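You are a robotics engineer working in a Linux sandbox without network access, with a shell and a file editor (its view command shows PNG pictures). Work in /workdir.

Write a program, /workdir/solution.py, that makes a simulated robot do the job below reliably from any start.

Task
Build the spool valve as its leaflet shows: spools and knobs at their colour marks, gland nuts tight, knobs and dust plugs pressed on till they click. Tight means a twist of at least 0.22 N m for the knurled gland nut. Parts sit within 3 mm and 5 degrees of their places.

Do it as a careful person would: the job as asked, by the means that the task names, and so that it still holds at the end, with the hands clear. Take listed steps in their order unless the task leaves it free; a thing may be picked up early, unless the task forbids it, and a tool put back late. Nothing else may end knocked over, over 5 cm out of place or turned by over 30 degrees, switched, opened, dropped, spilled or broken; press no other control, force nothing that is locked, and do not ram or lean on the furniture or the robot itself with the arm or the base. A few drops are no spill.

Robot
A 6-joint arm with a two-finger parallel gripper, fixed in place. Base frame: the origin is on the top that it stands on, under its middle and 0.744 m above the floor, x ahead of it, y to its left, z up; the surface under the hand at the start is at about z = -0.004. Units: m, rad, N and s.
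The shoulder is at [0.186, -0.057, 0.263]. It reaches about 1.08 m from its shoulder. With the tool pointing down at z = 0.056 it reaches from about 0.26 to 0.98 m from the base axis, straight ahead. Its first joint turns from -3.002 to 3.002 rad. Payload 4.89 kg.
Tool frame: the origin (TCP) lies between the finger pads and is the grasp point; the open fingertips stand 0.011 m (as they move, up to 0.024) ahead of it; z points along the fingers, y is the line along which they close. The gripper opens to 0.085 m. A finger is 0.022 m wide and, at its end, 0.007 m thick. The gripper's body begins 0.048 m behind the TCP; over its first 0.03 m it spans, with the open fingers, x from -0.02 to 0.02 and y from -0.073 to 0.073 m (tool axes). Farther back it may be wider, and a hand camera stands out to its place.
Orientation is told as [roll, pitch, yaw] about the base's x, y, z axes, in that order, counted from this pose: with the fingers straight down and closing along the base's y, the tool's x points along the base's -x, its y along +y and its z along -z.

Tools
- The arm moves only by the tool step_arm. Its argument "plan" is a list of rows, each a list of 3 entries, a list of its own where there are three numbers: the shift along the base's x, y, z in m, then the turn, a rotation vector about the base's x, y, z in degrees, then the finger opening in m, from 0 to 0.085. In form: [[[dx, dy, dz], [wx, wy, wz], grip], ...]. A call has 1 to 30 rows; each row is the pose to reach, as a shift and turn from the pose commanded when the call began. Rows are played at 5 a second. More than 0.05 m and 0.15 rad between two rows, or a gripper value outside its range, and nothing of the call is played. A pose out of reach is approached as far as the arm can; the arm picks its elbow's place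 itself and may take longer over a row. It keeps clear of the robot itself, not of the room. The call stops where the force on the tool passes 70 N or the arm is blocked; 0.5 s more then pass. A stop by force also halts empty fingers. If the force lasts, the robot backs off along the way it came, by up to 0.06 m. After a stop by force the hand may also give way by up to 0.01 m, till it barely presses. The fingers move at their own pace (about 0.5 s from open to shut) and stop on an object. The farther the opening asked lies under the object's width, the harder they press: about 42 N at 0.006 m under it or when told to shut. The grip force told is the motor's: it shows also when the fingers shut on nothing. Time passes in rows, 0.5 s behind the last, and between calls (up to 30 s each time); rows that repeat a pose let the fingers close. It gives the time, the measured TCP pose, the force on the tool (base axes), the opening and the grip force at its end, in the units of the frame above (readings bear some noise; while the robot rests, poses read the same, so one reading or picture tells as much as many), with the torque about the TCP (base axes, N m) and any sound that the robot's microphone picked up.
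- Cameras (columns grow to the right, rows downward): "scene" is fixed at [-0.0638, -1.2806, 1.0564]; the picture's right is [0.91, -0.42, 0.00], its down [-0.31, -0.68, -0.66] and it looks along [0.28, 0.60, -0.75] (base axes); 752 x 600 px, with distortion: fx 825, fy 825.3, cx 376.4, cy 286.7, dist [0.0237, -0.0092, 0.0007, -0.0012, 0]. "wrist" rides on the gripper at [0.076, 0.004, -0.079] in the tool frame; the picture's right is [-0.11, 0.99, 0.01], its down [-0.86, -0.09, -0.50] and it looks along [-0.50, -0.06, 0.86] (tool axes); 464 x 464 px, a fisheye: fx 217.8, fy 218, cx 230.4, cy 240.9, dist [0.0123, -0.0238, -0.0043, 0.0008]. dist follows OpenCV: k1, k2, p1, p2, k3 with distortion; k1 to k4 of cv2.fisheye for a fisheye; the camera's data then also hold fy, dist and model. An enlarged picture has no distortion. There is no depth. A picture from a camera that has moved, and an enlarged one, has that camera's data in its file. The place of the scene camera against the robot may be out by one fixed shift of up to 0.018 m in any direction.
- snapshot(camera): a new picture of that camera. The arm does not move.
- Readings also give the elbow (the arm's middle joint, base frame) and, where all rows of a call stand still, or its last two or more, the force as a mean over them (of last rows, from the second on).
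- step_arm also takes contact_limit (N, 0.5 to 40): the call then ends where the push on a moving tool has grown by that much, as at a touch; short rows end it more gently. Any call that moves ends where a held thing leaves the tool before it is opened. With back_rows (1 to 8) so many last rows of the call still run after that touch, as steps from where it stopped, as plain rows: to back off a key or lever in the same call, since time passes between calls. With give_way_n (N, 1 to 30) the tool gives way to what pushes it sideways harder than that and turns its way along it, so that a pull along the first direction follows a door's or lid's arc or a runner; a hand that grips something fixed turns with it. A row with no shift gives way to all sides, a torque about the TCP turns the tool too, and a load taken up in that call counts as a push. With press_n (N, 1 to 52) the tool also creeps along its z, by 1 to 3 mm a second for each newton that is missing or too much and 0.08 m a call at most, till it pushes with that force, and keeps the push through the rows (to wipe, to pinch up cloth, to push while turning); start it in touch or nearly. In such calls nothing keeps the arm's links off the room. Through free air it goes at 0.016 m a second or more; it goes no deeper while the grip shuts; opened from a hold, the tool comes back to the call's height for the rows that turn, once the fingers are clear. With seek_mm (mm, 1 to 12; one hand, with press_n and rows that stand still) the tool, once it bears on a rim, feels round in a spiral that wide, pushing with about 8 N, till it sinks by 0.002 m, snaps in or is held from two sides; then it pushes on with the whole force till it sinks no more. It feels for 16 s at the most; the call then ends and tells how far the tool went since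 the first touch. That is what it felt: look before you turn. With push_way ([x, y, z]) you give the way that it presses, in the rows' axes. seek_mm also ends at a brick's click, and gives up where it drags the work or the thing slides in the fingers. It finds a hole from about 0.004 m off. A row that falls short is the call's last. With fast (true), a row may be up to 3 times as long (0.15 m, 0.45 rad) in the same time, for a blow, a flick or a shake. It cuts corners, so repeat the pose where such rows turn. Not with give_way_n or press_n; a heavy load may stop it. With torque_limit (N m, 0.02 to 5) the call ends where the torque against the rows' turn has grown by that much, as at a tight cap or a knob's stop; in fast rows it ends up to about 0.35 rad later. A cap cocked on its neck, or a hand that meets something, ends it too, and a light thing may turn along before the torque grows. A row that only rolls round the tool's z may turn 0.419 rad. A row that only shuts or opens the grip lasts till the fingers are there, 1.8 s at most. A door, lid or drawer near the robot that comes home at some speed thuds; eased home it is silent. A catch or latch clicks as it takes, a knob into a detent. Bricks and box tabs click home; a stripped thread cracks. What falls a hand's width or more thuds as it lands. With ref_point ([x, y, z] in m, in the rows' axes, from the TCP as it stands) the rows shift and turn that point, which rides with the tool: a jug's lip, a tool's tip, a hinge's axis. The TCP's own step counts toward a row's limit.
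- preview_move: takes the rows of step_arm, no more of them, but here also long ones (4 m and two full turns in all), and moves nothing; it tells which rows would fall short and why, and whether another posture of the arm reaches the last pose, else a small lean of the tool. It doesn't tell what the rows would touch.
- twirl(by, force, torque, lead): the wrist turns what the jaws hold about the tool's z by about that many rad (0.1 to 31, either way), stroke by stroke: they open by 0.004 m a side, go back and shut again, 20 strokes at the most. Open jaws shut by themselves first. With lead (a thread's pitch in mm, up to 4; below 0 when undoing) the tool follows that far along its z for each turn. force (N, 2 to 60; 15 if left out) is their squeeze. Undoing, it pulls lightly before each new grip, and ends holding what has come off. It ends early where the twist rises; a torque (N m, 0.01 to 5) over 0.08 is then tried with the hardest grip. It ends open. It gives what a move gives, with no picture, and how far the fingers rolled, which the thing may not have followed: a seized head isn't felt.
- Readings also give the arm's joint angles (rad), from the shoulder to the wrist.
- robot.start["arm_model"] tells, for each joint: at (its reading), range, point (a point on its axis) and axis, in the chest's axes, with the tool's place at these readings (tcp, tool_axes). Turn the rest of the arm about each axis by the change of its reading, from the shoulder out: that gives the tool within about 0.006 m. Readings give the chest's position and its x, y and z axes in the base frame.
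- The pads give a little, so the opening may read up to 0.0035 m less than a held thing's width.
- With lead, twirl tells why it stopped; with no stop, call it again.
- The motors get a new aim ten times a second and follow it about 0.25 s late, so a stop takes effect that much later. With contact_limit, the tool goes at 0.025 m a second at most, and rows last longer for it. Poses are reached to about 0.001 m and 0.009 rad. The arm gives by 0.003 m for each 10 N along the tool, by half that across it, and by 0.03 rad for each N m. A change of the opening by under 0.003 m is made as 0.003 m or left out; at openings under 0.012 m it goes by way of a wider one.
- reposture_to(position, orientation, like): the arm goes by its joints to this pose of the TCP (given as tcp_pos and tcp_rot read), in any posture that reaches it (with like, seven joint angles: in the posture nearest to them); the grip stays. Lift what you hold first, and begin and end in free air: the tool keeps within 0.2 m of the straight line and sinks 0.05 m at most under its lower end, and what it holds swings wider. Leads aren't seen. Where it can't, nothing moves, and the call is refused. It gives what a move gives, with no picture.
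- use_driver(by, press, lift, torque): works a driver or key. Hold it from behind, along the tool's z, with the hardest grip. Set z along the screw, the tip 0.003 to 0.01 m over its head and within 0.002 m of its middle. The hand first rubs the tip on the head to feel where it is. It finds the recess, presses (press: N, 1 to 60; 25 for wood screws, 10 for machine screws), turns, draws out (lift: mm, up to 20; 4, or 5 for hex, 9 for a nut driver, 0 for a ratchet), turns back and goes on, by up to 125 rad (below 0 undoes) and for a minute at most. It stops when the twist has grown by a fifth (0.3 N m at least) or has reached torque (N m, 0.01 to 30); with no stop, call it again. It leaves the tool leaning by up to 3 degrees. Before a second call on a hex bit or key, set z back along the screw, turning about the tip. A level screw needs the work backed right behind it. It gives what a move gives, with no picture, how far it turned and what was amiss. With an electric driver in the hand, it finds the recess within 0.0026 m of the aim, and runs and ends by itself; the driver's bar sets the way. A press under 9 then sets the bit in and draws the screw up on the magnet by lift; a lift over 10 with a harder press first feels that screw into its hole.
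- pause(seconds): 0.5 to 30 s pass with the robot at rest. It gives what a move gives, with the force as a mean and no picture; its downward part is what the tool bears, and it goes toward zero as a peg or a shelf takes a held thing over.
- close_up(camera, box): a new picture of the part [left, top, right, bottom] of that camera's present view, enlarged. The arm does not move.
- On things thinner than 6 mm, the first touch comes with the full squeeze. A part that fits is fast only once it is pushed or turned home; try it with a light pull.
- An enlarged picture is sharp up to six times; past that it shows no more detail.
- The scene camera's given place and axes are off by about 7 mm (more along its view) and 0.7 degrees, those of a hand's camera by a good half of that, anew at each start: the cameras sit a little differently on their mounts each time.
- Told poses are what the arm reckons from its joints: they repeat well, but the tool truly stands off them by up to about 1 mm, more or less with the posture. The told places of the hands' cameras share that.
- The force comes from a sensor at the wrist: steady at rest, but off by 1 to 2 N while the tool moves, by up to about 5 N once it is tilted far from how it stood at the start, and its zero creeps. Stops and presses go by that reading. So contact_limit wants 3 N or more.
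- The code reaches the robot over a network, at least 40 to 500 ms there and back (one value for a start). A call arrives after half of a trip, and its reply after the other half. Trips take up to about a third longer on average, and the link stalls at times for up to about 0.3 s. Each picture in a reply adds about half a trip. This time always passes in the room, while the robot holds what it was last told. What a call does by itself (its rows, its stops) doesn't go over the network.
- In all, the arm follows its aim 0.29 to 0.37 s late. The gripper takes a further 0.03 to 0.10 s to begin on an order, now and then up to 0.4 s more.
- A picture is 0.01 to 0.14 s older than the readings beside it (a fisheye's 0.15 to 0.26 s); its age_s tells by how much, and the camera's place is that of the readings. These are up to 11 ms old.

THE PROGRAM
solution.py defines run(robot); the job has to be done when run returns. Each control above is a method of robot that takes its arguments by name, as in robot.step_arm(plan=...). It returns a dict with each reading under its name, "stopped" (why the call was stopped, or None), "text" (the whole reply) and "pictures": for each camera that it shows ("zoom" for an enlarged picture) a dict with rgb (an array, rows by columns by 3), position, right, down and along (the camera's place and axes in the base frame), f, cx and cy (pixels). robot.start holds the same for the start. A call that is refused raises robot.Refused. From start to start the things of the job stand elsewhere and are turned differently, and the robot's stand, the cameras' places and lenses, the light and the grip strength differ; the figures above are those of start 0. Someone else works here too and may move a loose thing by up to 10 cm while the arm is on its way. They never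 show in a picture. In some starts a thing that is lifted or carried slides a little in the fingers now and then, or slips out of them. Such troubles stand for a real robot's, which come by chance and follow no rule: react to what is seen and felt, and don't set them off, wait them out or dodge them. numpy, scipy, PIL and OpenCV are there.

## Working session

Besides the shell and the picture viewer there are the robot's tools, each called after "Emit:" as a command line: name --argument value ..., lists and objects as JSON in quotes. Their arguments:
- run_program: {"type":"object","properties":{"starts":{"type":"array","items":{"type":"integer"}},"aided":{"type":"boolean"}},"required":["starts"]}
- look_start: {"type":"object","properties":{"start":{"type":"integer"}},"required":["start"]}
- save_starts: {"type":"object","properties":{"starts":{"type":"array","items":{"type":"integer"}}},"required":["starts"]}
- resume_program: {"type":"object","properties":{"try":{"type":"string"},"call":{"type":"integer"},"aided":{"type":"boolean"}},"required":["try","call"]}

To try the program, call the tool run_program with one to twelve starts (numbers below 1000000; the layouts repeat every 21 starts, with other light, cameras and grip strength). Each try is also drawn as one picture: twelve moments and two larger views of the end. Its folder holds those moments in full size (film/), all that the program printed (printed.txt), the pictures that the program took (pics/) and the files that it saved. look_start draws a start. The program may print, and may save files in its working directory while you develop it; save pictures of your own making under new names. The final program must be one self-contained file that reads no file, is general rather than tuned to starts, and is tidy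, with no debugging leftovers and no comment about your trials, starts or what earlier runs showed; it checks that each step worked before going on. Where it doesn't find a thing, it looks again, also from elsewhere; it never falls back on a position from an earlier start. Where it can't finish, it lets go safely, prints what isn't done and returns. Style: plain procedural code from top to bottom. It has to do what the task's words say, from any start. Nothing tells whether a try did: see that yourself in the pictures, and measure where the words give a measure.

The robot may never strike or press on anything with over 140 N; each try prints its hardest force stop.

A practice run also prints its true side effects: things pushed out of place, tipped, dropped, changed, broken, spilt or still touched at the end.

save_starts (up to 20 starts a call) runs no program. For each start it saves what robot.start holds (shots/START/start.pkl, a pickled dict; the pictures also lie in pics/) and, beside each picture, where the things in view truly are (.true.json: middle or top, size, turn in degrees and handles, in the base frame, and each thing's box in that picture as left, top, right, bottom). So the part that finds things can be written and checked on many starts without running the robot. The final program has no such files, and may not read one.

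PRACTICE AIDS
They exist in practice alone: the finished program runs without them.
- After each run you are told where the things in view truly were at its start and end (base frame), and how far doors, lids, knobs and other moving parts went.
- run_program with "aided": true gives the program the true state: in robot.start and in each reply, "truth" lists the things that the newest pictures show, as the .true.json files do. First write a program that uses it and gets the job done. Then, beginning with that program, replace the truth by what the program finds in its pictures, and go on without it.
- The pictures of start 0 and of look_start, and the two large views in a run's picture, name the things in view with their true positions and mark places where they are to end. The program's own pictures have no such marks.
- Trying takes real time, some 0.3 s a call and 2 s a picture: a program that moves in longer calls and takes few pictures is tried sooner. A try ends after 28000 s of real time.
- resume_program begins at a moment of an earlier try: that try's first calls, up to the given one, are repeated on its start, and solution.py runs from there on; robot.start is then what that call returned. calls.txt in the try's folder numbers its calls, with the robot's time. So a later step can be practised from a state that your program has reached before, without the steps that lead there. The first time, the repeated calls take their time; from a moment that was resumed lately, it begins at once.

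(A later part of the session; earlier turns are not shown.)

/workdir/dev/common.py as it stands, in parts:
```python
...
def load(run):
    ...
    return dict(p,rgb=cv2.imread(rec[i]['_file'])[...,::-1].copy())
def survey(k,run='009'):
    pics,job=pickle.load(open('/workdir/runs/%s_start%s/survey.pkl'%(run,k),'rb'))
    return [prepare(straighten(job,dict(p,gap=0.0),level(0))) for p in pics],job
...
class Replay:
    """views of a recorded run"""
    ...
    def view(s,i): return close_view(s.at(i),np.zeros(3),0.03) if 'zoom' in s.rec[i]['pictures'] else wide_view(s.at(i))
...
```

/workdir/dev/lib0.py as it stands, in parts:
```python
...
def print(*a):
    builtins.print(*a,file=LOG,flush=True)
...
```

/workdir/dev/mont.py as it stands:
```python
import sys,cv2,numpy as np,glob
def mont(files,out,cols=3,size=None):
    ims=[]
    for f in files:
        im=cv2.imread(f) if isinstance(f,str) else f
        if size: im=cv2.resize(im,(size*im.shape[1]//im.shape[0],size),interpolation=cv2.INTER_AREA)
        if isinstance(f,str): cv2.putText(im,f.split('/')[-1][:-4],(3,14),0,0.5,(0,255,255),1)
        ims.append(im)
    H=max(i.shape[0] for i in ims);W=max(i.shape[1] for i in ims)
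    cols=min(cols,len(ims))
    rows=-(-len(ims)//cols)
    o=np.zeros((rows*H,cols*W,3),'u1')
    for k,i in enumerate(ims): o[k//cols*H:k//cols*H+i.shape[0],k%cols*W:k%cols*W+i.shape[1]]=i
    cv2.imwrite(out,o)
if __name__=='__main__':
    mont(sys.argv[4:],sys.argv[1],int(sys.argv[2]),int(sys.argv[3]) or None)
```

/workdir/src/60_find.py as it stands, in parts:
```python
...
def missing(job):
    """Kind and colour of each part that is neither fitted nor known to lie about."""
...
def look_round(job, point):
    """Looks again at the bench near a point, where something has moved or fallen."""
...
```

```bash
cd /workdir && cat > dev/t28.py <<'E'
exec(open('/workdir/dev/common.py').read())
_TRUTH=[]
def inspect(job,lead): dbg('  lead',lead); return None
for run,st,calls,pt in (('013_start0',78,None,None),('013_start7',104,(126,128,130,132),[0.4518,-0.0685,0]),('013_start8',None,(336,338,340,342),[0.6588,-0.3005,0])):
    R=Replay(run)
    job,_=pickle.load(open(R.d+'/state_78.pkl','rb'))
    job.update(failed=[],backdrop=[],leaflet=np.zeros((0,3)),places=[],rack=[])
    V=[R.view(i) for i in range(40,79,2)]
    wide_views=lambda *a:V
    _d=dbg; dbg=lambda *a: _d(*a) if a[0]!='FOUND' else None
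    t=time.time(); survey(job); print(run,len(job['loose']),missing(job),time.time()-t,len(job['leaflet']),len(job['rack']))
    if calls:
        job['fitted']=R.job['fitted']; kind='sleeve' if '7' in run else 'knob'
        job['loose']=[p for p in R.job['loose'] if p['kind']!=kind or p['colour']=='green']
        V=[R.view(i) for i in calls]; t=time.time(); look_round(job,np.array(pt)); print(time.time()-t)
    dbg=_d
E
python3 dev/t28.py
```

```text
Traceback (most recent call last):
  File "/workdir/dev/t28.py", line 11, in <module>
    t=time.time(); survey(job); print(run,len(job['loose']),missing(job),time.time()-t,len(job['leaflet']),len(job['rack']))
                   ~~~~~~^^^^^
  File "<string>", line 30, in survey
OSError: [Errno 36] File name too long: '/workdir/runs/009_start{\'now\': {\'stopped\': None, \'text\': "clock: 124.5\\ntcp_pos: [0.4924, -0.1464, 0.1866]\\ntcp_rot: [-0.002, -0.002, 0.084]\\nft_force: [0.1, 0.3, 0.3]\\nmean force: [0.19, 0.4, 0.25]\\nwrist_torque: [-0.06, -0.02, 0.01]\\nfinger_gap: 0.0\\ngrasp_force: 33.7\\njoint angles: [-0.625, 0.096, 0.0, 2.192, 2.29, 1.571, -0.707]\\nelbow: [0.097, -0.018, 0.6859]\\njoints allow a turn about the tool\'s z of: [3.665, -2.269]\\nchest position: [-0.0001, 0.0, 0.2631]\\nchest axes: [[1.0, 0.0, 0.0], [0.0, 1.0, 0.0], [0.0, 0.0, 1.0]]", \'clock\': 124.5, \'tcp_pos\': [0.4924, -0.1464, 0.1866], \'tcp_rot\': [-0.002, -0.002, 0.084], \'ft_force\': [0.1, 0.3, 0.3], \'mean force\': [0.19, 0.4, 0.25], \'wrist_torque\': [-0.06, -0.02, 0.01], \'finger_gap\': 0.0, \'grasp_force\': 33.7, \'joint angles\': [-0.625, 0.096, 0.0, 2.192, 2.29, 1.571, -0.707], \'elbow\': [0.097, -0.018, 0.6859], "joints allow a turn about the tool\'s z of": [3.665, -2.269], \'chest position\': [-0.0001, 0.0, 0.2631], \'chest axes\':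 [[1.0, 0.0, 0.0], [0.0, 1.0, 0.0], [0.0, 0.0, 1.0]], \'truth\': [{\'name\': \'steel sleeve\', \'centre\': [0.302, -0.198, 0.021], \'size\': [0.024, 0.024, 0.05], \'yaw\': -122.0, \'tilt\': 0, \'foot_top_z\': [-0.004, 0.046]}, {\'name\': \'brass guide bush\', \'centre\': [0.365, -0.27, 0.001], \'size\': [0.024, 0.024, 0.011], \'yaw\': 87.0, \'tilt\': 0, \'foot_top_z\': [-0.004, 0.007]}, {\'name\': \'seal ring\', \'centre\': [0.493, -0.476, 0.0], \'size\': [0.024, 0.024, 0.009], \'yaw\': 166.0, \'tilt\': 0, \'foot_top_z\': [-0.004, 0.005]}, {\'name\': \'red-banded spool\', \'centre\': [0.458, -0.284, 0.052], \'size\': [0.015, 0.015, 0.1], \'yaw\': 12.0, \'tilt\': 0, \'foot_top_z\': [0.002, 0.101]}, {\'name\': \'steel sleeve\', \'centre\': [0.197, -0.388, 0.021], \'size\': [0.024, 0.024, 0.05], \'yaw\': -59.0, \'tilt\': 0, \'foot_top_z\': [-0.004, 0.046]}, {\'name\': \'brass guide bush\', \'centre\': [0.452, -0.574, 0.001], \'size\': [0.024, 0.024, 0.011], \'yaw\': -69.0, \'tilt\': 0, \'foot_top_z\': [-0.004, 0.007]}, {\'name\': \'seal ring\', \'centre\': [0.387, -0.659, 0.0], \'size\': [0.024, 0.024, 0.009], \'yaw\': -107.0, \'tilt\': 0, \'foot_top_z\': [-0.004, 0.005]}, {\'name\': \'yellow-banded spool\', \'centre\': [0.438, -0.333, 0.052], \'size\': [0.015, 0.015, 0.1], \'yaw\': -106.0, \'tilt\': 0, \'foot_top_z\': [0.002, 0.101]}, {\'name\': \'steel sleeve\', \'centre\': [0.217, -0.329, 0.021], \'size\': [0.024, 0.024, 0.05], \'yaw\': 73.0, \'tilt\': 0, \'foot_top_z\': [-0.004, 0.046]}, {\'name\': \'brass guide bush\', \'centre\': [0.227, -0.238, 0.001], \'size\': [0.024, 0.024, 0.011], \'yaw\': 16.0, \'tilt\': 0, \'foot_top_z\': [-0.004, 0.007]}, {\'name\': \'seal ring\', \'centre\': [0.543, -0.7, 0.0], \'size\': [0.024, 0.024, 0.009], \'yaw\': 35.0, \'tilt\': 0, \'foot_top_z\':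 [-0.004, 0.005]}, {\'name\': \'green-banded spool\', \'centre\': [0.479, -0.235, 0.052], \'size\': [0.015, 0.015, 0.1], \'yaw\': 93.0, \'tilt\': 0, \'foot_top_z\': [0.002, 0.101]}, {\'name\': \'knurled gland nut\', \'centre\': [0.279, -0.844, 0.006], \'size\': [0.04, 0.04, 0.02], \'yaw\': 167.0, \'tilt\': 0, \'foot_top_z\': [-0.004, 0.016]}, {\'name\': \'red knob\', \'centre\': [0.309, -0.485, 0.01], \'size\': [0.025, 0.025, 0.027], \'yaw\': -132.0, \'tilt\': 0, \'foot_top_z\': [-0.004, 0.023]}, {\'name\': \'knurled gland nut\', \'centre\': [0.344, -0.698, 0.006], \'size\': [0.04, 0.04, 0.02], \'yaw\': 63.0, \'tilt\': 0, \'foot_top_z\': [-0.004, 0.016]}, {\'name\': \'yellow knob\', \'centre\': [0.256, -0.698, 0.01], \'size\': [0.025, 0.025, 0.027], \'yaw\': -57.0, \'tilt\': 0, \'foot_top_z\': [-0.004, 0.023]}], \'pictures\': {}}, \'lens\': {\'position\': array([-0.1244, -0.5541,  0.386 ]), \'right\': array([ 0.1055,  0.9944, -0.0064]), \'down\': array([ 0.859 , -0.0879,  0.5043]), \'along\': array([ 0.5009, -0.0588, -0.8635]), \'f\': 217.8, \'cx\': 230.4, \'cy\': 240.9, \'fy\': 218.0, \'dist\': array([ 0.0123, -0.0238, -0.0043,  0.0008]), \'model\': \'fisheye\', \'age_s\': 0.222, \'rgb\': array([[[0, 1, 3],\n        [1, 2, 1],\n        [4, 3, 2],\n        ...,\n        [1, 0, 0],\n        [3, 2, 2],\n        [0, 0, 0]],\n\n       [[3, 4, 5],\n        [2, 1, 2],\n        [2, 1, 1],\n        ...,\n        [0, 0, 0],\n        [0, 0, 0],\n        [0, 0, 0]],\n\n       [[0, 1, 0],\n        [0, 0, 0],\n        [0, 0, 0],\n        ...,\n        [0, 0, 0],\n        [0, 0, 0],\n        [0, 0, 0]],\n\n       ...,\n\n       [[0, 0, 0],\n        [0, 0, 0],\n        [0, 0, 0],\n        ...,\n        [4, 3, 4],\n        [1, 0, 0],\n        [0, 0, 0]],\n\n       [[0, 0, 0],\n        [0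, 0, 0],\n        [0, 0, 0],\n        ...,\n        [0, 0, 0],\n        [0, 0, 0],\n        [0, 0, 0]],\n\n       [[0, 0, 1],\n        [0, 0, 0],\n        [0, 0, 0],\n        ...,\n        [0, 0, 0],\n        [0, 0, 0],\n        [0, 0, 0]]], shape=(464, 464, 3), dtype=uint8)}, \'grip\': 0.0, \'held\': None, \'error\': array([ 0.0005,  0.0008, -0.0097,  0.0034,  0.0043, -0.0029]), \'table\': np.float64(-0.004061580705761264), \'clutter\': array([[ 0.148, -0.22 ,  0.072],\n       [ 0.148, -0.216,  0.068],\n       [ 0.148, -0.216,  0.072],\n       ...,\n       [ 0.64 , -0.664,  0.06 ],\n       [ 0.64 , -0.66 ,  0.06 ],\n       [ 0.64 , -0.66 ,  0.064]], shape=(2594, 3)), \'heard\': [], \'loose\': [{\'kind\': \'plug\', \'colour\': None, \'scale\': 1.010891891055099, \'radius\': np.float64(0.009603472965023441), \'length\': np.float64(0.0194091243082579), \'middle\': array([ 0.2603, -0.7379,  0.0056]), \'axis\': array([0., 0., 1.]), \'score\': np.float64(1.2188473929599808)}, {\'kind\': \'plug\', \'colour\': None, \'scale\': 1.010891891055099, \'radius\': np.float64(0.009603472965023441), \'length\': np.float64(0.0194091243082579), \'middle\': array([ 0.2774, -0.5397,  0.0056]), \'axis\': array([0., 0., 1.]), \'score\': np.float64(1.2092518470267892)}, {\'kind\': \'seal\', \'colour\': None, \'scale\': 1.010891891055099, \'radius\': np.float64(0.012585604043635982), \'length\': np.float64(0.008693670263073851), \'middle\': array([ 0.3861, -0.6609,  0.0003]), \'axis\': array([0., 0., 1.]), \'score\': np.float64(1.1922187303846858)}, {\'kind\': \'nut\', \'colour\': None, \'scale\': 1.010891891055099, \'radius\': np.float64(0.02001565944289096), \'length\': np.float64(0.02021783782110198), \'middle\': array([ 0.3739, -0.8687,  0.006 ]), \'axis\': array([0., 0., 1.]), \'score\': np.float64(1.1627822758377937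)}, {\'kind\': \'knob\', \'colour\': \'yellow\', \'scale\': 1.010891891055099, \'radius\': np.float64(0.012686693232741493), \'length\': np.float64(0.027294081058487674), \'middle\': array([ 0.2549, -0.6982,  0.0096]), \'axis\': array([0., 0., 1.]), \'score\': np.float64(1.1619956836074923)}, {\'kind\': \'seal\', \'colour\': None, \'scale\': 1.010891891055099, \'radius\': np.float64(0.012585604043635982), \'length\': np.float64(0.008693670263073851), \'middle\': array([ 0.4928, -0.4771,  0.0003]), \'axis\': array([0., 0., 1.]), \'score\': np.float64(1.1547029897345757)}, {\'kind\': \'bush\', \'colour\': None, \'scale\': 1.010891891055099, \'radius\': np.float64(0.012535059449083228), \'length\': np.float64(0.010614364856078539), \'middle\': array([ 0.2275, -0.2389,  0.0012]), \'axis\': array([0., 0., 1.]), \'score\': np.float64(1.147058434914162)}, {\'kind\': \'bush\', \'colour\': None, \'scale\': 1.010891891055099, \'radius\': np.float64(0.012535059449083228), \'length\': np.float64(0.010614364856078539), \'middle\': array([ 0.451 , -0.575 ,  0.0012]), \'axis\': array([0., 0., 1.]), \'score\': np.float64(1.1349412724522978)}, {\'kind\': \'bush\', \'colour\': None, \'scale\': 1.010891891055099, \'radius\': np.float64(0.012535059449083228), \'length\': np.float64(0.010614364856078539), \'middle\': array([ 0.3647, -0.2713,  0.0012]), \'axis\': array([0., 0., 1.]), \'score\': np.float64(1.1284813994372365)}, {\'kind\': \'spool\', \'colour\': \'red\', \'scale\': 1.010891891055099, \'radius\': np.float64(0.007682778372018753), \'length\': np.float64(0.09957285126892725), \'middle\': array([ 0.4583, -0.2853,  0.0516]), \'axis\': array([0., 0., 1.]), \'score\': np.float64(1.1113740701293515)}, {\'kind\': \'spool\', \'colour\': \'yellow\', \'scale\': 1.010891891055099, \'radius\':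 np.float64(0.007682778372018753), \'length\': np.float64(0.09957285126892725), \'middle\': array([ 0.4383, -0.3332,  0.0516]), \'axis\': array([0., 0., 1.]), \'score\': np.float64(1.1013523637857714)}, {\'kind\': \'seal\', \'colour\': None, \'scale\': 1.010891891055099, \'radius\': np.float64(0.012585604043635982), \'length\': np.float64(0.008693670263073851), \'middle\': array([ 0.542 , -0.6997,  0.0003]), \'axis\': array([0., 0., 1.]), \'score\': np.float64(1.0877229426483443)}, {\'kind\': \'knob\', \'colour\': \'red\', \'scale\': 1.010891891055099, \'radius\': np.float64(0.012686693232741493), \'length\': np.float64(0.027294081058487674), \'middle\': array([ 0.3068, -0.485 ,  0.0096]), \'axis\': array([0., 0., 1.]), \'score\': np.float64(1.0343669984391795)}, {\'kind\': \'spool\', \'colour\': \'green\', \'scale\': 1.010891891055099, \'radius\': np.float64(0.007682778372018753), \'length\': np.float64(0.09957285126892725), \'middle\': array([ 0.4781, -0.2354,  0.0516]), \'axis\': array([0., 0., 1.]), \'score\': np.float64(0.9811412661936982)}, {\'kind\': \'nut\', \'colour\': None, \'scale\': 1.010891891055099, \'radius\': np.float64(0.02001565944289096), \'length\': np.float64(0.02021783782110198), \'middle\': array([ 0.2795, -0.8447,  0.006 ]), \'axis\': array([0., 0., 1.]), \'score\': np.float64(0.9737421594857324)}, {\'kind\': \'nut\', \'colour\': None, \'scale\': 1.010891891055099, \'radius\': np.float64(0.02001565944289096), \'length\': np.float64(0.02021783782110198), \'middle\': array([ 0.3432, -0.6987,  0.006 ]), \'axis\': array([0., 0., 1.]), \'score\': np.float64(0.9713290908689592)}, {\'kind\': \'sleeve\', \'colour\': None, \'scale\': 1.010891891055099, \'radius\': np.float64(0.012535059449083228), \'length\': np.float64(0.050039148607227406), \'middle\': array([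 0.2172, -0.3301,  0.021 ]), \'axis\': array([0., 0., 1.]), \'score\': np.float64(0.9364985619177235)}, {\'kind\': \'knob\', \'colour\': \'green\', \'scale\': 1.010891891055099, \'radius\': np.float64(0.012686693232741493), \'length\': np.float64(0.027294081058487674), \'middle\': array([ 0.2441, -0.5024,  0.0096]), \'axis\': array([0., 0., 1.]), \'score\': np.float64(0.8898060109298018)}, {\'kind\': \'sleeve\', \'colour\': None, \'scale\': 1.010891891055099, \'radius\': np.float64(0.012535059449083228), \'length\': np.float64(0.050039148607227406), \'middle\': array([ 0.3023, -0.1983,  0.021 ]), \'axis\': array([0., 0., 1.]), \'score\': np.float64(0.8695963194883306)}, {\'kind\': \'sleeve\', \'colour\': None, \'scale\': 1.010891891055099, \'radius\': np.float64(0.012535059449083228), \'length\': np.float64(0.050039148607227406), \'middle\': array([ 0.4056, -0.5367,  0.0085]), \'axis\': array([1., 0., 0.]), \'score\': np.float64(0.8065153018660132)}], \'fitted\': [{\'kind\': \'neck\', \'colour\': None, \'scale\': 1.010891891055099, \'radius\': np.float64(0.015871002689565053), \'length\': np.float64(0.009603472965023441), \'middle\': array([ 0.3866, -0.4099,  0.0607]), \'axis\': array([0., 0., 1.]), \'fit\': np.float64(0.8079958819492107)}, {\'kind\': \'neck\', \'colour\': None, \'scale\': 1.010891891055099, \'radius\': np.float64(0.015871002689565053), \'length\': np.float64(0.009603472965023441), \'middle\': array([ 0.3928, -0.4749,  0.0598]), \'axis\': array([0., 0., 1.]), \'fit\': np.float64(0.7723819858925666)}, {\'kind\': \'neck\', \'colour\': None, \'scale\': 1.010891891055099, \'radius\': np.float64(0.015871002689565053), \'length\': np.float64(0.009603472965023441), \'middle\': array([ 0.3981, -0.5399,  0.0605]), \'axis\': array([0., 0., 1.]), \'fit\': np.float64(0.8149617455369792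)}], \'doubted\': [], \'boxes\': [{\'middle\': array([ 0.3752, -0.4767,  0.0259]), \'axes\': array([[ 0.0856,  0.9963,  0.    ],\n       [-0.9963,  0.0856,  0.    ],\n       [ 0.    , -0.    ,  1.    ]]), \'half\': array([0.1011, 0.048 , 0.0299])}, {\'middle\': array([ 0.3372, -0.3704, -0.002 ]), \'axes\': array([[ 0.0856,  0.9963,  0.    ],\n       [-0.9963,  0.0856,  0.    ],\n       [ 0.    , -0.    ,  1.    ]]), \'half\': array([0.008, 0.009, 0.002])}, {\'middle\': array([ 0.3946, -0.3654, -0.002 ]), \'axes\': array([[ 0.0856,  0.9963,  0.    ],\n       [-0.9963,  0.0856,  0.    ],\n       [ 0.    , -0.    ,  1.    ]]), \'half\': array([0.008, 0.009, 0.002])}, {\'middle\': array([ 0.3559, -0.5879, -0.002 ]), \'axes\': array([[ 0.0856,  0.9963,  0.    ],\n       [-0.9963,  0.0856,  0.    ],\n       [ 0.    , -0.    ,  1.    ]]), \'half\': array([0.008, 0.009, 0.002])}, {\'middle\': array([ 0.4133, -0.583 , -0.002 ]), \'axes\': array([[ 0.0856,  0.9963,  0.    ],\n       [-0.9963,  0.0856,  0.    ],\n       [ 0.    , -0.    ,  1.    ]]), \'half\': array([0.008, 0.009, 0.002])}], \'rack\': [], \'necks\': [{\'kind\': \'neck\', \'colour\': None, \'scale\': 1.010891891055099, \'radius\': np.float64(0.015871002689565053), \'length\': np.float64(0.009603472965023441), \'middle\': array([ 0.3866, -0.4099,  0.0607]), \'axis\': array([0., 0., 1.]), \'fit\': np.float64(0.8079958819492107)}, {\'kind\': \'neck\', \'colour\': None, \'scale\': 1.010891891055099, \'radius\': np.float64(0.015871002689565053), \'length\': np.float64(0.009603472965023441), \'middle\': array([ 0.3928, -0.4749,  0.0598]), \'axis\': array([0., 0., 1.]), \'fit\': np.float64(0.7723819858925666)}, {\'kind\': \'neck\', \'colour\': None, \'scale\': 1.010891891055099, \'radius\': np.float64(0.015871002689565053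), \'length\': np.float64(0.009603472965023441), \'middle\': array([ 0.3981, -0.5399,  0.0605]), \'axis\': array([0., 0., 1.]), \'fit\': np.float64(0.8149617455369792)}], \'ports\': [{\'kind\': \'port\', \'colour\': None, \'scale\': 1.010891891055099, \'radius\': np.float64(0.007379510804702223), \'length\': np.float64(5.054459455275495e-05), \'middle\': array([ 0.3418, -0.4463,  0.0555]), \'axis\': array([0., 0., 1.]), \'fit\': np.float64(0.9479981592268752)}, {\'kind\': \'port\', \'colour\': None, \'scale\': 1.010891891055099, \'radius\': np.float64(0.007379510804702223), \'length\': np.float64(5.054459455275495e-05), \'middle\': array([ 0.3475, -0.5117,  0.0557]), \'axis\': array([0., 0., 1.]), \'fit\': np.float64(0.9544513457556936)}], \'seats\': [{\'kind\': \'sleeve\', \'colour\': None, \'name\': \'sleeve at red\', \'mouth\': array([ 0.3866, -0.4099,  0.0655]), \'entry\': array([ 0.3866, -0.4099,  0.0655]), \'inside\': array([ 0.3866, -0.4099,  0.0574]), \'home\': array([ 0.3866, -0.4099,  0.0043]), \'surveys\': 0}, {\'kind\': \'sleeve\', \'colour\': None, \'name\': \'sleeve at yellow\', \'mouth\': array([ 0.3928, -0.4749,  0.0646]), \'entry\': array([ 0.3928, -0.4749,  0.0646]), \'inside\': array([ 0.3928, -0.4749,  0.0565]), \'home\': array([ 0.3928, -0.4749,  0.0035]), \'surveys\': 0}, {\'kind\': \'sleeve\', \'colour\': None, \'name\': \'sleeve at green\', \'mouth\': array([ 0.3981, -0.5399,  0.0654]), \'entry\': array([ 0.3981, -0.5399,  0.0654]), \'inside\': array([ 0.3981, -0.5399,  0.0573]), \'home\': array([ 0.3981, -0.5399,  0.0042]), \'surveys\': 0}, {\'kind\': \'spool\', \'colour\': \'red\', \'name\': \'spool at red\', \'mouth\': array([ 0.3866, -0.4099,  0.0655]), \'entry\': array([ 0.3866, -0.4099,  0.0655]), \'inside\': array([ 0.3866, -0.4099,  0.0432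]), \'home\': array([ 0.3866, -0.4099,  0.0043]), \'surveys\': 0}, {\'kind\': \'spool\', \'colour\': \'yellow\', \'name\': \'spool at yellow\', \'mouth\': array([ 0.3928, -0.4749,  0.0646]), \'entry\': array([ 0.3928, -0.4749,  0.0646]), \'inside\': array([ 0.3928, -0.4749,  0.0424]), \'home\': array([ 0.3928, -0.4749,  0.0035]), \'surveys\': 0}, {\'kind\': \'spool\', \'colour\': \'green\', \'name\': \'spool at green\', \'mouth\': array([ 0.3981, -0.5399,  0.0654]), \'entry\': array([ 0.3981, -0.5399,  0.0654]), \'inside\': array([ 0.3981, -0.5399,  0.0431]), \'home\': array([ 0.3981, -0.5399,  0.0042]), \'surveys\': 0}, {\'kind\': \'bush\', \'colour\': None, \'name\': \'bush at red\', \'mouth\': array([ 0.3866, -0.4099,  0.0655]), \'entry\': array([ 0.3866, -0.4099,  0.1039]), \'inside\': array([ 0.3866, -0.4099,  0.0857]), \'home\': array([ 0.3866, -0.4099,  0.0543]), \'surveys\': 0}, {\'kind\': \'bush\', \'colour\': None, \'name\': \'bush at yellow\', \'mouth\': array([ 0.3928, -0.4749,  0.0646]), \'entry\': array([ 0.3928, -0.4749,  0.1031]), \'inside\': array([ 0.3928, -0.4749,  0.0849]), \'home\': array([ 0.3928, -0.4749,  0.0535]), \'surveys\': 0}, {\'kind\': \'bush\', \'colour\': None, \'name\': \'bush at green\', \'mouth\': array([ 0.3981, -0.5399,  0.0654]), \'entry\': array([ 0.3981, -0.5399,  0.1038]), \'inside\': array([ 0.3981, -0.5399,  0.0856]), \'home\': array([ 0.3981, -0.5399,  0.0542]), \'surveys\': 0}, {\'kind\': \'seal\', \'colour\': None, \'name\': \'seal at red\', \'mouth\': array([ 0.3866, -0.4099,  0.0655]), \'entry\': array([ 0.3866, -0.4099,  0.1039]), \'inside\': array([ 0.3866, -0.4099,  0.0857]), \'home\': array([ 0.3866, -0.4099,  0.065 ]), \'surveys\': 0}, {\'kind\': \'seal\', \'colour\': None, \'name\': \'seal at yellow\', \'mouth\': array([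 0.3928, -0.4749,  0.0646]), \'entry\': array([ 0.3928, -0.4749,  0.1031]), \'inside\': array([ 0.3928, -0.4749,  0.0849]), \'home\': array([ 0.3928, -0.4749,  0.0641]), \'surveys\': 0}, {\'kind\': \'seal\', \'colour\': None, \'name\': \'seal at green\', \'mouth\': array([ 0.3981, -0.5399,  0.0654]), \'entry\': array([ 0.3981, -0.5399,  0.1038]), \'inside\': array([ 0.3981, -0.5399,  0.0856]), \'home\': array([ 0.3981, -0.5399,  0.0648]), \'surveys\': 0}, {\'kind\': \'nut\', \'colour\': None, \'name\': \'nut at red\', \'mouth\': array([ 0.3866, -0.4099,  0.0655]), \'entry\': array([ 0.3866, -0.4099,  0.1039]), \'inside\': array([ 0.3866, -0.4099,  0.0665]), \'home\': array([ 0.3866, -0.4099,  0.057 ]), \'surveys\': 0}, {\'kind\': \'nut\', \'colour\': None, \'name\': \'nut at yellow\', \'mouth\': array([ 0.3928, -0.4749,  0.0646]), \'entry\': array([ 0.3928, -0.4749,  0.1031]), \'inside\': array([ 0.3928, -0.4749,  0.0656]), \'home\': array([ 0.3928, -0.4749,  0.0561]), \'surveys\': 0}, {\'kind\': \'nut\', \'colour\': None, \'name\': \'nut at green\', \'mouth\': array([ 0.3981, -0.5399,  0.0654]), \'entry\': array([ 0.3981, -0.5399,  0.1038]), \'inside\': array([ 0.3981, -0.5399,  0.0664]), \'home\': array([ 0.3981, -0.5399,  0.0569]), \'surveys\': 0}, {\'kind\': \'knob\', \'colour\': \'red\', \'name\': \'knob at red\', \'mouth\': array([ 0.3866, -0.4099,  0.0655]), \'entry\': array([ 0.3866, -0.4099,  0.1039]), \'inside\': array([ 0.3866, -0.4099,  0.1014]), \'home\': array([ 0.3866, -0.4099,  0.0938]), \'surveys\': 0}, {\'kind\': \'knob\', \'colour\': \'yellow\', \'name\': \'knob at yellow\', \'mouth\': array([ 0.3928, -0.4749,  0.0646]), \'entry\': array([ 0.3928, -0.4749,  0.1031]), \'inside\': array([ 0.3928, -0.4749,  0.1005]), \'home\': array([ 0.3928, -0.4749,  0.0929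]), \'surveys\': 0}, {\'kind\': \'knob\', \'colour\': \'green\', \'name\': \'knob at green\', \'mouth\': array([ 0.3981, -0.5399,  0.0654]), \'entry\': array([ 0.3981, -0.5399,  0.1038]), \'inside\': array([ 0.3981, -0.5399,  0.1012]), \'home\': array([ 0.3981, -0.5399,  0.0937]), \'surveys\': 0}, {\'kind\': \'plug\', \'colour\': None, \'name\': \'plug in port P\', \'mouth\': array([ 0.3418, -0.4463,  0.0556]), \'entry\': array([ 0.3418, -0.4463,  0.0556]), \'inside\': array([ 0.3418, -0.4463,  0.0544]), \'home\': array([ 0.3418, -0.4463,  0.0483]), \'surveys\': 0}, {\'kind\': \'plug\', \'colour\': None, \'name\': \'plug in port T\', \'mouth\': array([ 0.3475, -0.5117,  0.0557]), \'entry\': array([ 0.3475, -0.5117,  0.0557]), \'inside\': array([ 0.3475, -0.5117,  0.0545]), \'home\': array([ 0.3475, -0.5117,  0.0484]), \'surveys\': 0}], \'places\': [], \'aim\': (array([ 0.4923, -0.1464,  0.1864]), array([[-0.9964, -0.0851,  0.0006],\n       [-0.0851,  0.9964, -0.0005],\n       [-0.0006, -0.0006, -1.    ]])), \'mount\': (array([ 0.0767,  0.0045, -0.0796]), array([[-0.1055, -0.859 , -0.5009],\n       [ 0.9944, -0.0869, -0.0605],\n       [ 0.0084, -0.5045,  0.8634]])), \'shoulder\': array([0.0599, 0.    , 0.2631]), \'own\': array([[-0.15  , -0.215 , -0.0058],\n       [-0.15  , -0.215 ,  0.    ],\n       [-0.15  , -0.215 ,  0.0058],\n       ...,\n       [ 0.1367, -0.0224,  0.3231],\n       [ 0.1367, -0.0224,  0.3431],\n       [ 0.1367, -0.0224,  0.3631]], shape=(7298, 3)), \'colours\': [\'red\', \'yellow\', \'green\'], \'origin\': array([ 0.3584, -0.4781,  0.0558]), \'axes\': array([[ 0.0856,  0.9963,  0.    ],\n       [-0.9963,  0.0856,  0.    ],\n       [ 0.    , -0.    ,  1.    ]]), \'white\': array([1.1016, 0.9643, 0.9361], dtype=float32), \'scale\': 1.010891891055099, \'front\':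 -3.0559373701106116, \'failed\': [], \'backdrop\': [], \'leaflet\': array([], shape=(0, 3), dtype=float64)}/survey.pkl'
```

```bash
cd /workdir && sed -i 's/^def survey(k,run/def old_survey(k,run/' dev/common.py && python3 dev/t28.py 2>&1 | cut -c1-200 | tail -30
```

```text
Still running in the background as job /tmp/bash_jobs.1000/f6956f9bdb5c (pid 3557).
```

```bash
kill -- -$(cat /tmp/bash_jobs.1000/f6956f9bdb5c/pid); cd /workdir; free -m | head -2; timeout -s INT 200 python3 -u dev/t28.py 2>&1 | cut -c1-200 | tail -30
```

```text
               total        used        free      shared  buff/cache   available
Mem:            3984         321        3632          13         257        3663
    t=time.time(); survey(job); print(run,len(job['loose']),missing(job),time.time()-t,len(job['leaflet']),len(job['rack']))
                   ~~~~~~^^^^^
  File "/workdir/src/60_find.py", line 307, in survey
    follow_leads(job, views, grid)
    ~~~~~~~~~~~~^^^^^^^^^^^^^^^^^^
  File "/workdir/src/60_find.py", line 204, in follow_leads
    leads = candidates(job, [blanked(view, job["boxes"][:1]) for view in views], grid, True)
  File "/workdir/src/60_find.py", line 97, in candidates
    scores = np.array([scan(views, model, grid.reshape(-1, 3) + model["middle"] - grid[0, 0],
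                       ~~~~^^^^^^^^^^^^^^^^^^^^^^^^^^^^^^^^^^^^^^^^^^^^^^^^^^^^^^^^^^^^^^^^^^
                            rack_screen(job, model)).reshape(grid.shape[:2]) for model in models])
                            ^^^^^^^^^^^^^^^^^^^^^^^^
  File "/workdir/src/60_find.py", line 26, in scan
    on_edges, in_view = match(view, dict(model, middle=centre), spots[tile] - centre, screens)
                        ~~~~~^^^^^^^^^^^^^^^^^^^^^^^^^^^^^^^^^^^^^^^^^^^^^^^^^^^^^^^^^^^^^^^^^
  File "/workdir/src/20_geom.py", line 202, in match
    points, _, normals, weights = drawn(view, part, spacing, screens)
                                  ~~~~~^^^^^^^^^^^^^^^^^^^^^^^^^^^^^^
  File "/workdir/src/20_geom.py", line 194, in drawn
    points, directions, weights = outline(part, view["eye"], spacing, [*screens, *view.get("screens", ())])
                                  ~~~~~~~^^^^^^^^^^^^^^^^^^^^^^^^^^^^^^^^^^^^^^^^^^^^^^^^^^^^^^^^^^^^^^^^^^
  File "/workdir/src/20_geom.py", line 109, in outline
    section, axes = section_of(part), axes_round(part["axis"])
                                      ~~~~~~~~~~^^^^^^^^^^^^^^
  File "/workdir/src/20_geom.py", line 41, in axes_round
    first = unit(np.cross(UP if abs(axis[2]) < 0.9 else [0.0, 1.0, 0.0], axis))
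                 ~~~~~~~~^^^^^^^^^^^^^^^^^^^^^^^^^^^^^^^^^^^^^^^^^^^^^^^^^^^^^
    axisc = normalize_axis_index(axisc, len(shape), msg_prefix='axisc')
KeyboardInterrupt
```

```bash
cd /workdir && wc -l src/*.py && cat src/10_head.py src/20_geom.py
```

```text
   89 src/10_head.py
  248 src/20_geom.py
  189 src/30_arm.py
   76 src/40_look.py
  140 src/50_body.py
  322 src/60_find.py
  285 src/70_pick.py
  205 src/80_fit.py
   45 src/90_run.py
 1599 total
"""Builds the three-spool valve in the leaflet's order.

Sleeves, spools, guide bushes, seal rings, gland nuts, knobs, dust plugs.
Lengths are in metres unless a table says millimetres. A pose is a pair of
a position and a matrix whose columns are the axes, both in the base frame.
"""
import functools
import itertools

import cv2
import numpy as np
from scipy.ndimage import distance_transform_edt, gaussian_filter1d, maximum_filter
from scipy.optimize import least_squares
from scipy.spatial import Delaunay, cKDTree
from scipy.spatial.transform import Rotation

UP = np.array([0.0, 0.0, 1.0])

# Half sections of the parts: (radius, height above the foot) in millimetres.
SECTIONS = {
    "sleeve": [(7.9, 1), (8.9, 0), (11.5, 0), (12.4, 0.9), (12.4, 48.6), (11.5, 49.5), (8.9, 49.5), (7.9, 48.5)],
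    "spool": [(0, 0), (6.9, 0), (7.55, 0.65), (7.55, 45.8), (7, 46.4), (4.6, 46.4), (4.6, 73.7), (4.72, 73.7),
              (4.72, 84.9), (4.62, 84.9), (4.62, 86.4), (3.8, 87.4), (3.8, 97.35), (2.9, 98.45), (0, 98.45)],
    "bush": [(5, 1), (6, 0), (11.5, 0), (12.4, 0.9), (12.4, 9.6), (11.5, 10.5), (6, 10.5), (5, 9.5)],
    "seal": [(5, 1), (6, 0), (11.6, 0), (12.45, 0.8), (12.45, 7.8), (11.6, 8.6), (6, 8.6), (5, 7.6)],
    "nut": [(5.3, 16.5), (16, 16.5), (16, 0), (19.2, 0), (19.8, 0.6), (19.8, 18.8), (18.65, 20), (6.25, 20),
            (5.3, 19)],
    "knob": [(0, 10), (4, 10), (4, 0), (9.6, 0), (11.05, 1.7), (12.55, 14.5), (11, 24.65), (5.5, 26.4), (0, 27)],
    "plug": [(0, 0), (5.5, 0), (6.3, 1), (6.3, 7.35), (9.42, 7.35), (9.42, 18.2), (8.6, 19.2), (0, 19.2)],
    "neck": [(12.8, 0), (15.7, 0), (15.7, 9.5), (12.8, 9.5)],
    "port": [(0, 0), (7.3, 0), (7.3, 0.05), (0, 0.05)],
    "bore": [(12.8, 0), (38, 0), (38, 51), (12.8, 51)],
}
ORDER = ("sleeve", "spool", "bush", "seal", "nut", "knob", "plug")
SYMMETRIC = ("sleeve", "bush", "seal")
PRESSED = ("knob", "plug")
SUNK = ("sleeve", "spool")
BAND_HEIGHT = 0.079

# How the parts look: hue and its leeway in degrees, least and most saturation; share of the outline that shows.
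PAINTS = {"sleeve": (0, 180, 0.0, 0.28), "bush": (46, 17, 0.22, 0.72), "seal": (20, 9, 0.4, 1.0),
          "nut": (0, 180, 0.0, 0.6), "plug": (215, 17, 0.5, 1.0),
          "red": (355, 28, 0.42, 1.0), "yellow": (53, 24, 0.52, 1.0), "green": (138, 30, 0.38, 1.0)}
USUAL_SCORE = {"sleeve": 0.56, "spool": 0.52, "bush": 0.72, "seal": 0.72, "nut": 0.68, "knob": 0.72, "plug": 0.62}

# Where a part is held, the best hold first, in millimetres: height over its foot, fingertips past that,
# and the heights between which its side can be gripped.
HOLDS = {"sleeve": [(42, 8, 1, 48), (25, 8, 1, 48)], "spool": [(79, 8.5, 47, 86), (63, 8.5, 47, 86), (30, 8.5, 1, 45)],
         "bush": [(6.5, 3.5, 1, 9.6)], "seal": [(5.5, 3, 1, 7.8)], "nut": [(13, 7, 1, 19)],
         "knob": [(14.5, 8.5, 10, 19)], "plug": [(14, 5, 7.5, 18)]}

# Heights of a part's foot over the mouth of its neck or port, in millimetres:
# where it may first touch, where it is surely in, and where it is home.
DEPTHS = {"sleeve": (0, -8, -60.5), "spool": (0, -22, -60.5), "bush": (38, 20, -11), "seal": (38, 20, -0.5),
          "nut": (38, 1, -8.4), "knob": (38, 35.5, 28), "plug": (0, -1.2, -7.2)}
NUT_PITCH = 1.5
NUT_TORQUE = 0.32

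# The spools' rack at scale 1.
RACK_HEIGHT = 0.0275
RACK_FLOOR = 0.0058

# The valve body at scale 1, from the middle colour mark: along the row, towards the necks, up.
MARK_PITCH = 0.065
MARK_SIZE = (0.0225, 0.012)
NECK_BACK = 0.034
NECK_RISE = 0.0095
BORE_DEPTH = 0.051
BODY_HEIGHT = 0.0592
PORTS = [(-0.0325, -0.0138, 0.0), (0.0325, -0.0138, 0.0)]
HUES = {"red": 355, "yellow": 45, "green": 130}

# The arm: TCP to the wrist's middle, wrist link, sideways offset, usable span, usable roll.
TOOL_LENGTH = 0.242
WRIST_LINK = 0.1
WRIST_OFFSET = 0.134
ARM_SPAN = (0.14, 0.803)
ROLL_RANGE = 2.85
BASE_BLOCK = (0.15, 0.215, 0.07)
TOOL_DOWN = np.diag([-1.0, 1.0, -1.0])

# Where the marks are viewed from to calibrate the wrist camera: swing, shift to the side, height.
CALIBRATION_VIEWS = [(0, 0, 0.2), (2.3, 0, 0.2), (2.3, 0, 0.08), (1.15, 0, 0.08), (0, 0.09, 0.12), (0, 0, 0.08),
                     (0, -0.09, 0.12), (-1.15, 0, 0.08), (-2.3, 0, 0.08), (-2.3, 0, 0.17), (-0.4, 0.1, 0.16),
                     (-0.4, -0.1, 0.16)]


class Trouble(Exception):
    """A step could not be done."""


# ---------------------------------------------------------------- geometry

def unit(vectors):
    vectors = np.asarray(vectors, float)
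    return vectors / np.maximum(np.linalg.norm(vectors, axis=-1, keepdims=True), 1e-12)


def turn(vector):
    return Rotation.from_rotvec(vector).as_matrix()


def turn_between(old, new):
    return Rotation.from_matrix(new @ old.T).as_rotvec()


def level(angle):
    return np.array([np.cos(angle), np.sin(angle), 0.0])


def bearing(vector):
    return float(np.arctan2(vector[1], vector[0]))


def wrapped(angle):
    return (angle + np.pi) % (2 * np.pi) - np.pi


def apart(a, b):
    """Distance between two points as seen from above."""
    return float(np.hypot(a[0] - b[0], a[1] - b[1]))


def at_height(point, z):
    return np.array([point[0], point[1], z])


def axes_round(axis):
    """Right-handed axes whose third one is the given one."""
    first = unit(np.cross(UP if abs(axis[2]) < 0.9 else [0.0, 1.0, 0.0], axis))
    return np.stack([first, np.cross(axis, first), axis], 1)


def new_part(kind, scale, middle, axis=UP, colour=None):
    radius, length = np.max(SECTIONS[kind], 0) * scale / 1000
    return {"kind": kind, "colour": colour, "scale": scale, "radius": radius, "length": length,
            "middle": np.array(middle, float), "axis": np.array(axis, float)}


def foot_of(part):
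    return part["middle"] - part["axis"] * part["length"] / 2


def top_of(part):
    return part["middle"] + part["axis"] * part["length"] / 2


def lies(part):
    return bool(abs(part["axis"][2]) < 0.985)


def section_of(part):
    """The half section in metres, with heights counted from the middle."""
    return np.array(SECTIONS[part["kind"]]) * part["scale"] / 1000 - [0, part["length"] / 2]


def radius_at(part, height):
    """The outer radius at a height over the foot."""
    section = section_of(part) + [0, part["length"] / 2]
    return max(max(a[0], b[0]) for a, b in zip(section, np.roll(section, -1, 0)) if a[1] <= height <= b[1])


def depth_under(part):
    """How far the lowest point lies under the middle."""
    rise = part["axis"][2]
    return float(np.max(section_of(part) @ [np.sqrt(max(0.0, 1 - rise ** 2)), -rise]))


@functools.lru_cache(None)
def section_mask(kind):
    mask = np.zeros((1100, 400), np.uint8)
    cv2.fillPoly(mask, [np.round(np.array(SECTIONS[kind]) * 10 + [0, 20]).astype(np.int32)], 1)
    return cv2.erode(mask, np.ones((3, 3), np.uint8)) > 0


def inside(thing, points):
    """Which points lie in a part, or in a box given by middle, axes and half sizes."""
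    offset = points - thing["middle"]
    if "half" in thing:
        return (np.abs(offset @ thing["axes"]) < thing["half"]).all(-1)
    along = offset @ thing["axis"]
    out = np.sqrt(np.maximum((offset ** 2).sum(-1) - along ** 2, 0))
    rows = np.clip((along + thing["length"] / 2) * 1e4 / thing["scale"] + 20.5, 0, 1099).astype(int)
    columns = np.clip(out * 1e4 / thing["scale"] + 0.5, 0, 399).astype(int)
    return section_mask(thing["kind"])[rows, columns]


def in_sight(points, eye, things):
    rays = points[:, None] + np.geomspace(0.0006, 0.12, 40)[:, None] * unit(eye - points)[:, None]
    seen = np.ones(len(points), bool)
    for thing in things:
        seen &= ~inside(thing, rays).any(1)
    return seen


def outline(part, eye, spacing, screens=()):
    """Points, directions and weights of the edges of a part that are seen from eye."""
    section, axes = section_of(part), axes_round(part["axis"])
    local = (eye - part["middle"]) @ axes
    sides = np.roll(section, -1, 0) - section
    normals = unit(sides[:, ::-1] * [1, -1])
    pieces = []
    for k, (r, z) in enumerate(section):
        before, after = normals[k - 1], normals[k]
        angles = np.linspace(0, 2 * np.pi, int(2 * np.pi * r / spacing), endpoint=False)
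        c, s = np.cos(angles), np.sin(angles)
        to_eye = np.stack([local[0] * c + local[1] * s - r, 0 * c + local[2] - z], 1)
        first, second = to_eye @ before > 0, to_eye @ after > 0
        convex = before[0] * after[1] > before[1] * after[0]
        weight = 1.0 * (convex & (first != second)) + 0.3 * (first & second & (before @ after < 0.85))
        pieces.append(np.stack([r * c, r * s, 0 * c + z, -s, c, 0 * c, weight], 1))
        lever = after[0] * np.hypot(local[0], local[1])
        grazing = after[0] * r - after[1] * (local[2] - z)
        count = int(np.hypot(*sides[k]) / spacing + 0.5)
        if lever > abs(grazing) and count:
            line = section[k] + np.outer((np.arange(count) + 0.5) / count, sides[k])
            for sign in (-1, 1):
                spread = np.stack([level(bearing(local) + sign * np.arccos(grazing / lever)), UP])
                pieces.append(np.c_[line @ spread, np.tile(unit(sides[k]) @ spread, (count, 1)), np.ones(count)])
    edges = np.concatenate(pieces)
    edges = edges[edges[:, 6] > 0]
    points = part["middle"] + edges[:, :3] @ axes.T
    seen = in_sight(points, eye, [part, *screens])
    return points[seen], edges[seen, 3:6] @ axes.T, edges[seen, 6]


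# ---------------------------------------------------------------- pictures

def as_view(picture, error=np.zeros(6)):
    """A picture as a pinhole view, with the camera's mounting error taken out."""
    left, _, right = np.linalg.svd(np.stack([picture["right"], picture["down"], picture["along"]], 1))
    axes = left @ right
    return {"rgb": picture["rgb"], "f": picture["f"], "centre": np.array([picture["cx"], picture["cy"]]),
            "eye": picture["position"] + axes @ error[:3], "axes": axes @ turn(error[3:])}


def project(view, points):
    local = (points - view["eye"]) @ view["axes"]
    return view["centre"] + view["f"] * local[..., :2] / np.maximum(local[..., 2:], 1e-3)


def rays_of(view, pixels):
    flat = (np.asarray(pixels, float) - view["centre"]) / view["f"]
    return flat @ view["axes"][:, :2].T + view["axes"][:, 2]


def on_plane(view, pixels, z):
    rays = rays_of(view, pixels)
    return view["eye"] + rays * (z - view["eye"][2]) / np.minimum(rays[..., 2:], -1e-3)


def fisheye_pixels(lens, rays):
    """Where rays, given in the camera's axes, fall in the wrist picture."""
    out = np.maximum(np.hypot(rays[..., 0], rays[..., 1]), 1e-9)
    angle = np.arctan2(out, rays[..., 2])
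    bent = angle * np.polyval([*lens["dist"][::-1], 1], angle ** 2) / out
    return rays[..., :2] * bent[..., None] * [lens["f"], lens["fy"]] + [lens["cx"], lens["cy"]]


def sample(image, pixels):
    grid = np.asarray(pixels, np.float32).reshape(len(pixels), -1, 2)
    values = cv2.remap(image, grid, None, cv2.INTER_LINEAR, borderMode=cv2.BORDER_REPLICATE)
    return values.reshape(np.shape(pixels)[:-1] + image.shape[2:])


def prepare(view):
    """Adds the shades, the usable area and the field of edge directions to a view."""
    rgb = view["rgb"].astype(np.float32)
    view["shades"] = cv2.GaussianBlur(rgb, (0, 0), 0.8)
    dimmed = np.log(view["shades"] + 25)
    usable = view.get("usable", np.ones(rgb.shape[:2], np.uint8))
    view["usable"] = cv2.erode(usable, np.ones((7, 7), np.uint8), borderType=cv2.BORDER_CONSTANT, borderValue=0)
    gx, gy = (cv2.Sobel(dimmed, -1, *order, scale=0.125) for order in ((1, 0), (0, 1)))
    field = np.dstack([(gx * gx - gy * gy).sum(2), 2 * (gx * gy).sum(2)])
    power = np.linalg.norm(field, axis=2)
    view["grain"] = max(float(np.sqrt(np.median(power[view["usable"] > 0]))), 0.004)
    view["edges"] = field * (view["usable"] / (power + (4 * view["grain"]) ** 2))[..., None]
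    return view


def drawn(view, part, spacing, screens):
    """A part's outline in a view: points, pixels, normals in the picture, weights."""
    points, directions, weights = outline(part, view["eye"], spacing, [*screens, *view.get("screens", ())])
    pixels = project(view, points)
    along = unit(project(view, points + 1e-4 * directions) - pixels)
    return points, pixels, along[:, ::-1] * [1, -1], weights


def match(view, part, shifts, screens=(), spacing=0.003):
    """For each shift of a part: the outline length that lies on edges, and the length in view."""
    points, _, normals, weights = drawn(view, part, spacing, screens)
    if not len(points):
        return np.zeros(len(shifts)), np.zeros(len(shifts))
    local = np.float32((points - view["eye"]) @ view["axes"])[None] + np.float32(shifts @ view["axes"])[:, None]
    pixels = np.float32(view["centre"]) + np.float32(view["f"]) * local[..., :2] / np.maximum(local[..., 2:], 1e-3)
    doubled = np.stack([normals[:, 0] ** 2 - normals[:, 1] ** 2, 2 * normals[:, 0] * normals[:, 1]], 1)
    found = sample(view["edges"], pixels).reshape(len(shifts), -1) @ np.float32(doubled * weights[:, None]).ravel()
    return found * spacing, sample(view["usable"], pixels) @ weights * spacing


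def nearest_edges(view, pixels, normals, reach):
    """How far along each normal the likeliest edge lies, in pixels, and how clear it is (0 to 1)."""
    steps = np.arange(-2 * reach - 1.5, 2 * reach + 1.6, 0.25)
    lines = sample(view["shades"], pixels[:, None] + steps[:, None] * normals[:, None])
    slope = 4 * np.linalg.norm(gaussian_filter1d(lines, 2, axis=1, order=1), axis=2)
    peaks = slope * (slope == maximum_filter(slope, (1, 5))) / (lines.mean(2) + 25)
    clear = peaks ** 2 / (peaks ** 2 + (4 * view["grain"]) ** 2)
    best = (clear * peaks ** 0.3 * np.exp(-0.5 * (steps / reach) ** 2)).argmax(1)
    return steps[best], clear[np.arange(len(best)), best] * sample(view["usable"], pixels)


def refine(views, part, slides, turns=(), screens=()):
    """Slides and turns a part till its outline lies on the edges; "fit" tells how much of it does."""
    motions = np.array([[*way, 0, 0, 0] for way in slides] + [[0, 0, 0, *(30 * way)] for way in turns], float)
    part = dict(part, fit=0.0)
    for tolerance in (0.001, 0.0007, 0.0005, 0.0004, 0.0003, 0.0003):
        rows, misses, trust, hits, total = [], [], [], 0.0, 0.0
        for view in views:
            points, pixels, normals, weights = drawn(view, part, 0.0008, screens)
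            if not len(points):
                continue
            size = view["f"] / ((part["middle"] - view["eye"]) @ view["axes"][:, 2])
            reach = float(np.clip(tolerance * size, 1.0, 8.0))
            miss, clear = nearest_edges(view, pixels, normals, reach)
            moves = motions[:, None, :3] + np.cross(motions[:, None, 3:], points - part["middle"])
            rows.append(((project(view, points + 1e-5 * moves) - pixels) * normals).sum(2).T / 1e-5)
            misses.append(miss)
            trust.append(weights * clear / (1 + (miss / reach) ** 2) ** 2)
            hits += weights @ ((clear > 0.3) & (np.abs(miss) <= 1.5 * reach))
            total += weights @ sample(view["usable"], pixels)
        if total < 15:
            return dict(part, fit=0.0)
        rows, misses, trust = np.concatenate(rows), np.concatenate(misses), np.concatenate(trust)
        normal = rows.T * trust @ rows + 1e6 * np.eye(len(motions))
        step = np.linalg.solve(normal, rows.T * trust @ misses) @ motions
        part.update(middle=part["middle"] + step[:3], axis=turn(step[3:]) @ part["axis"], fit=hits / total)
    return part
```

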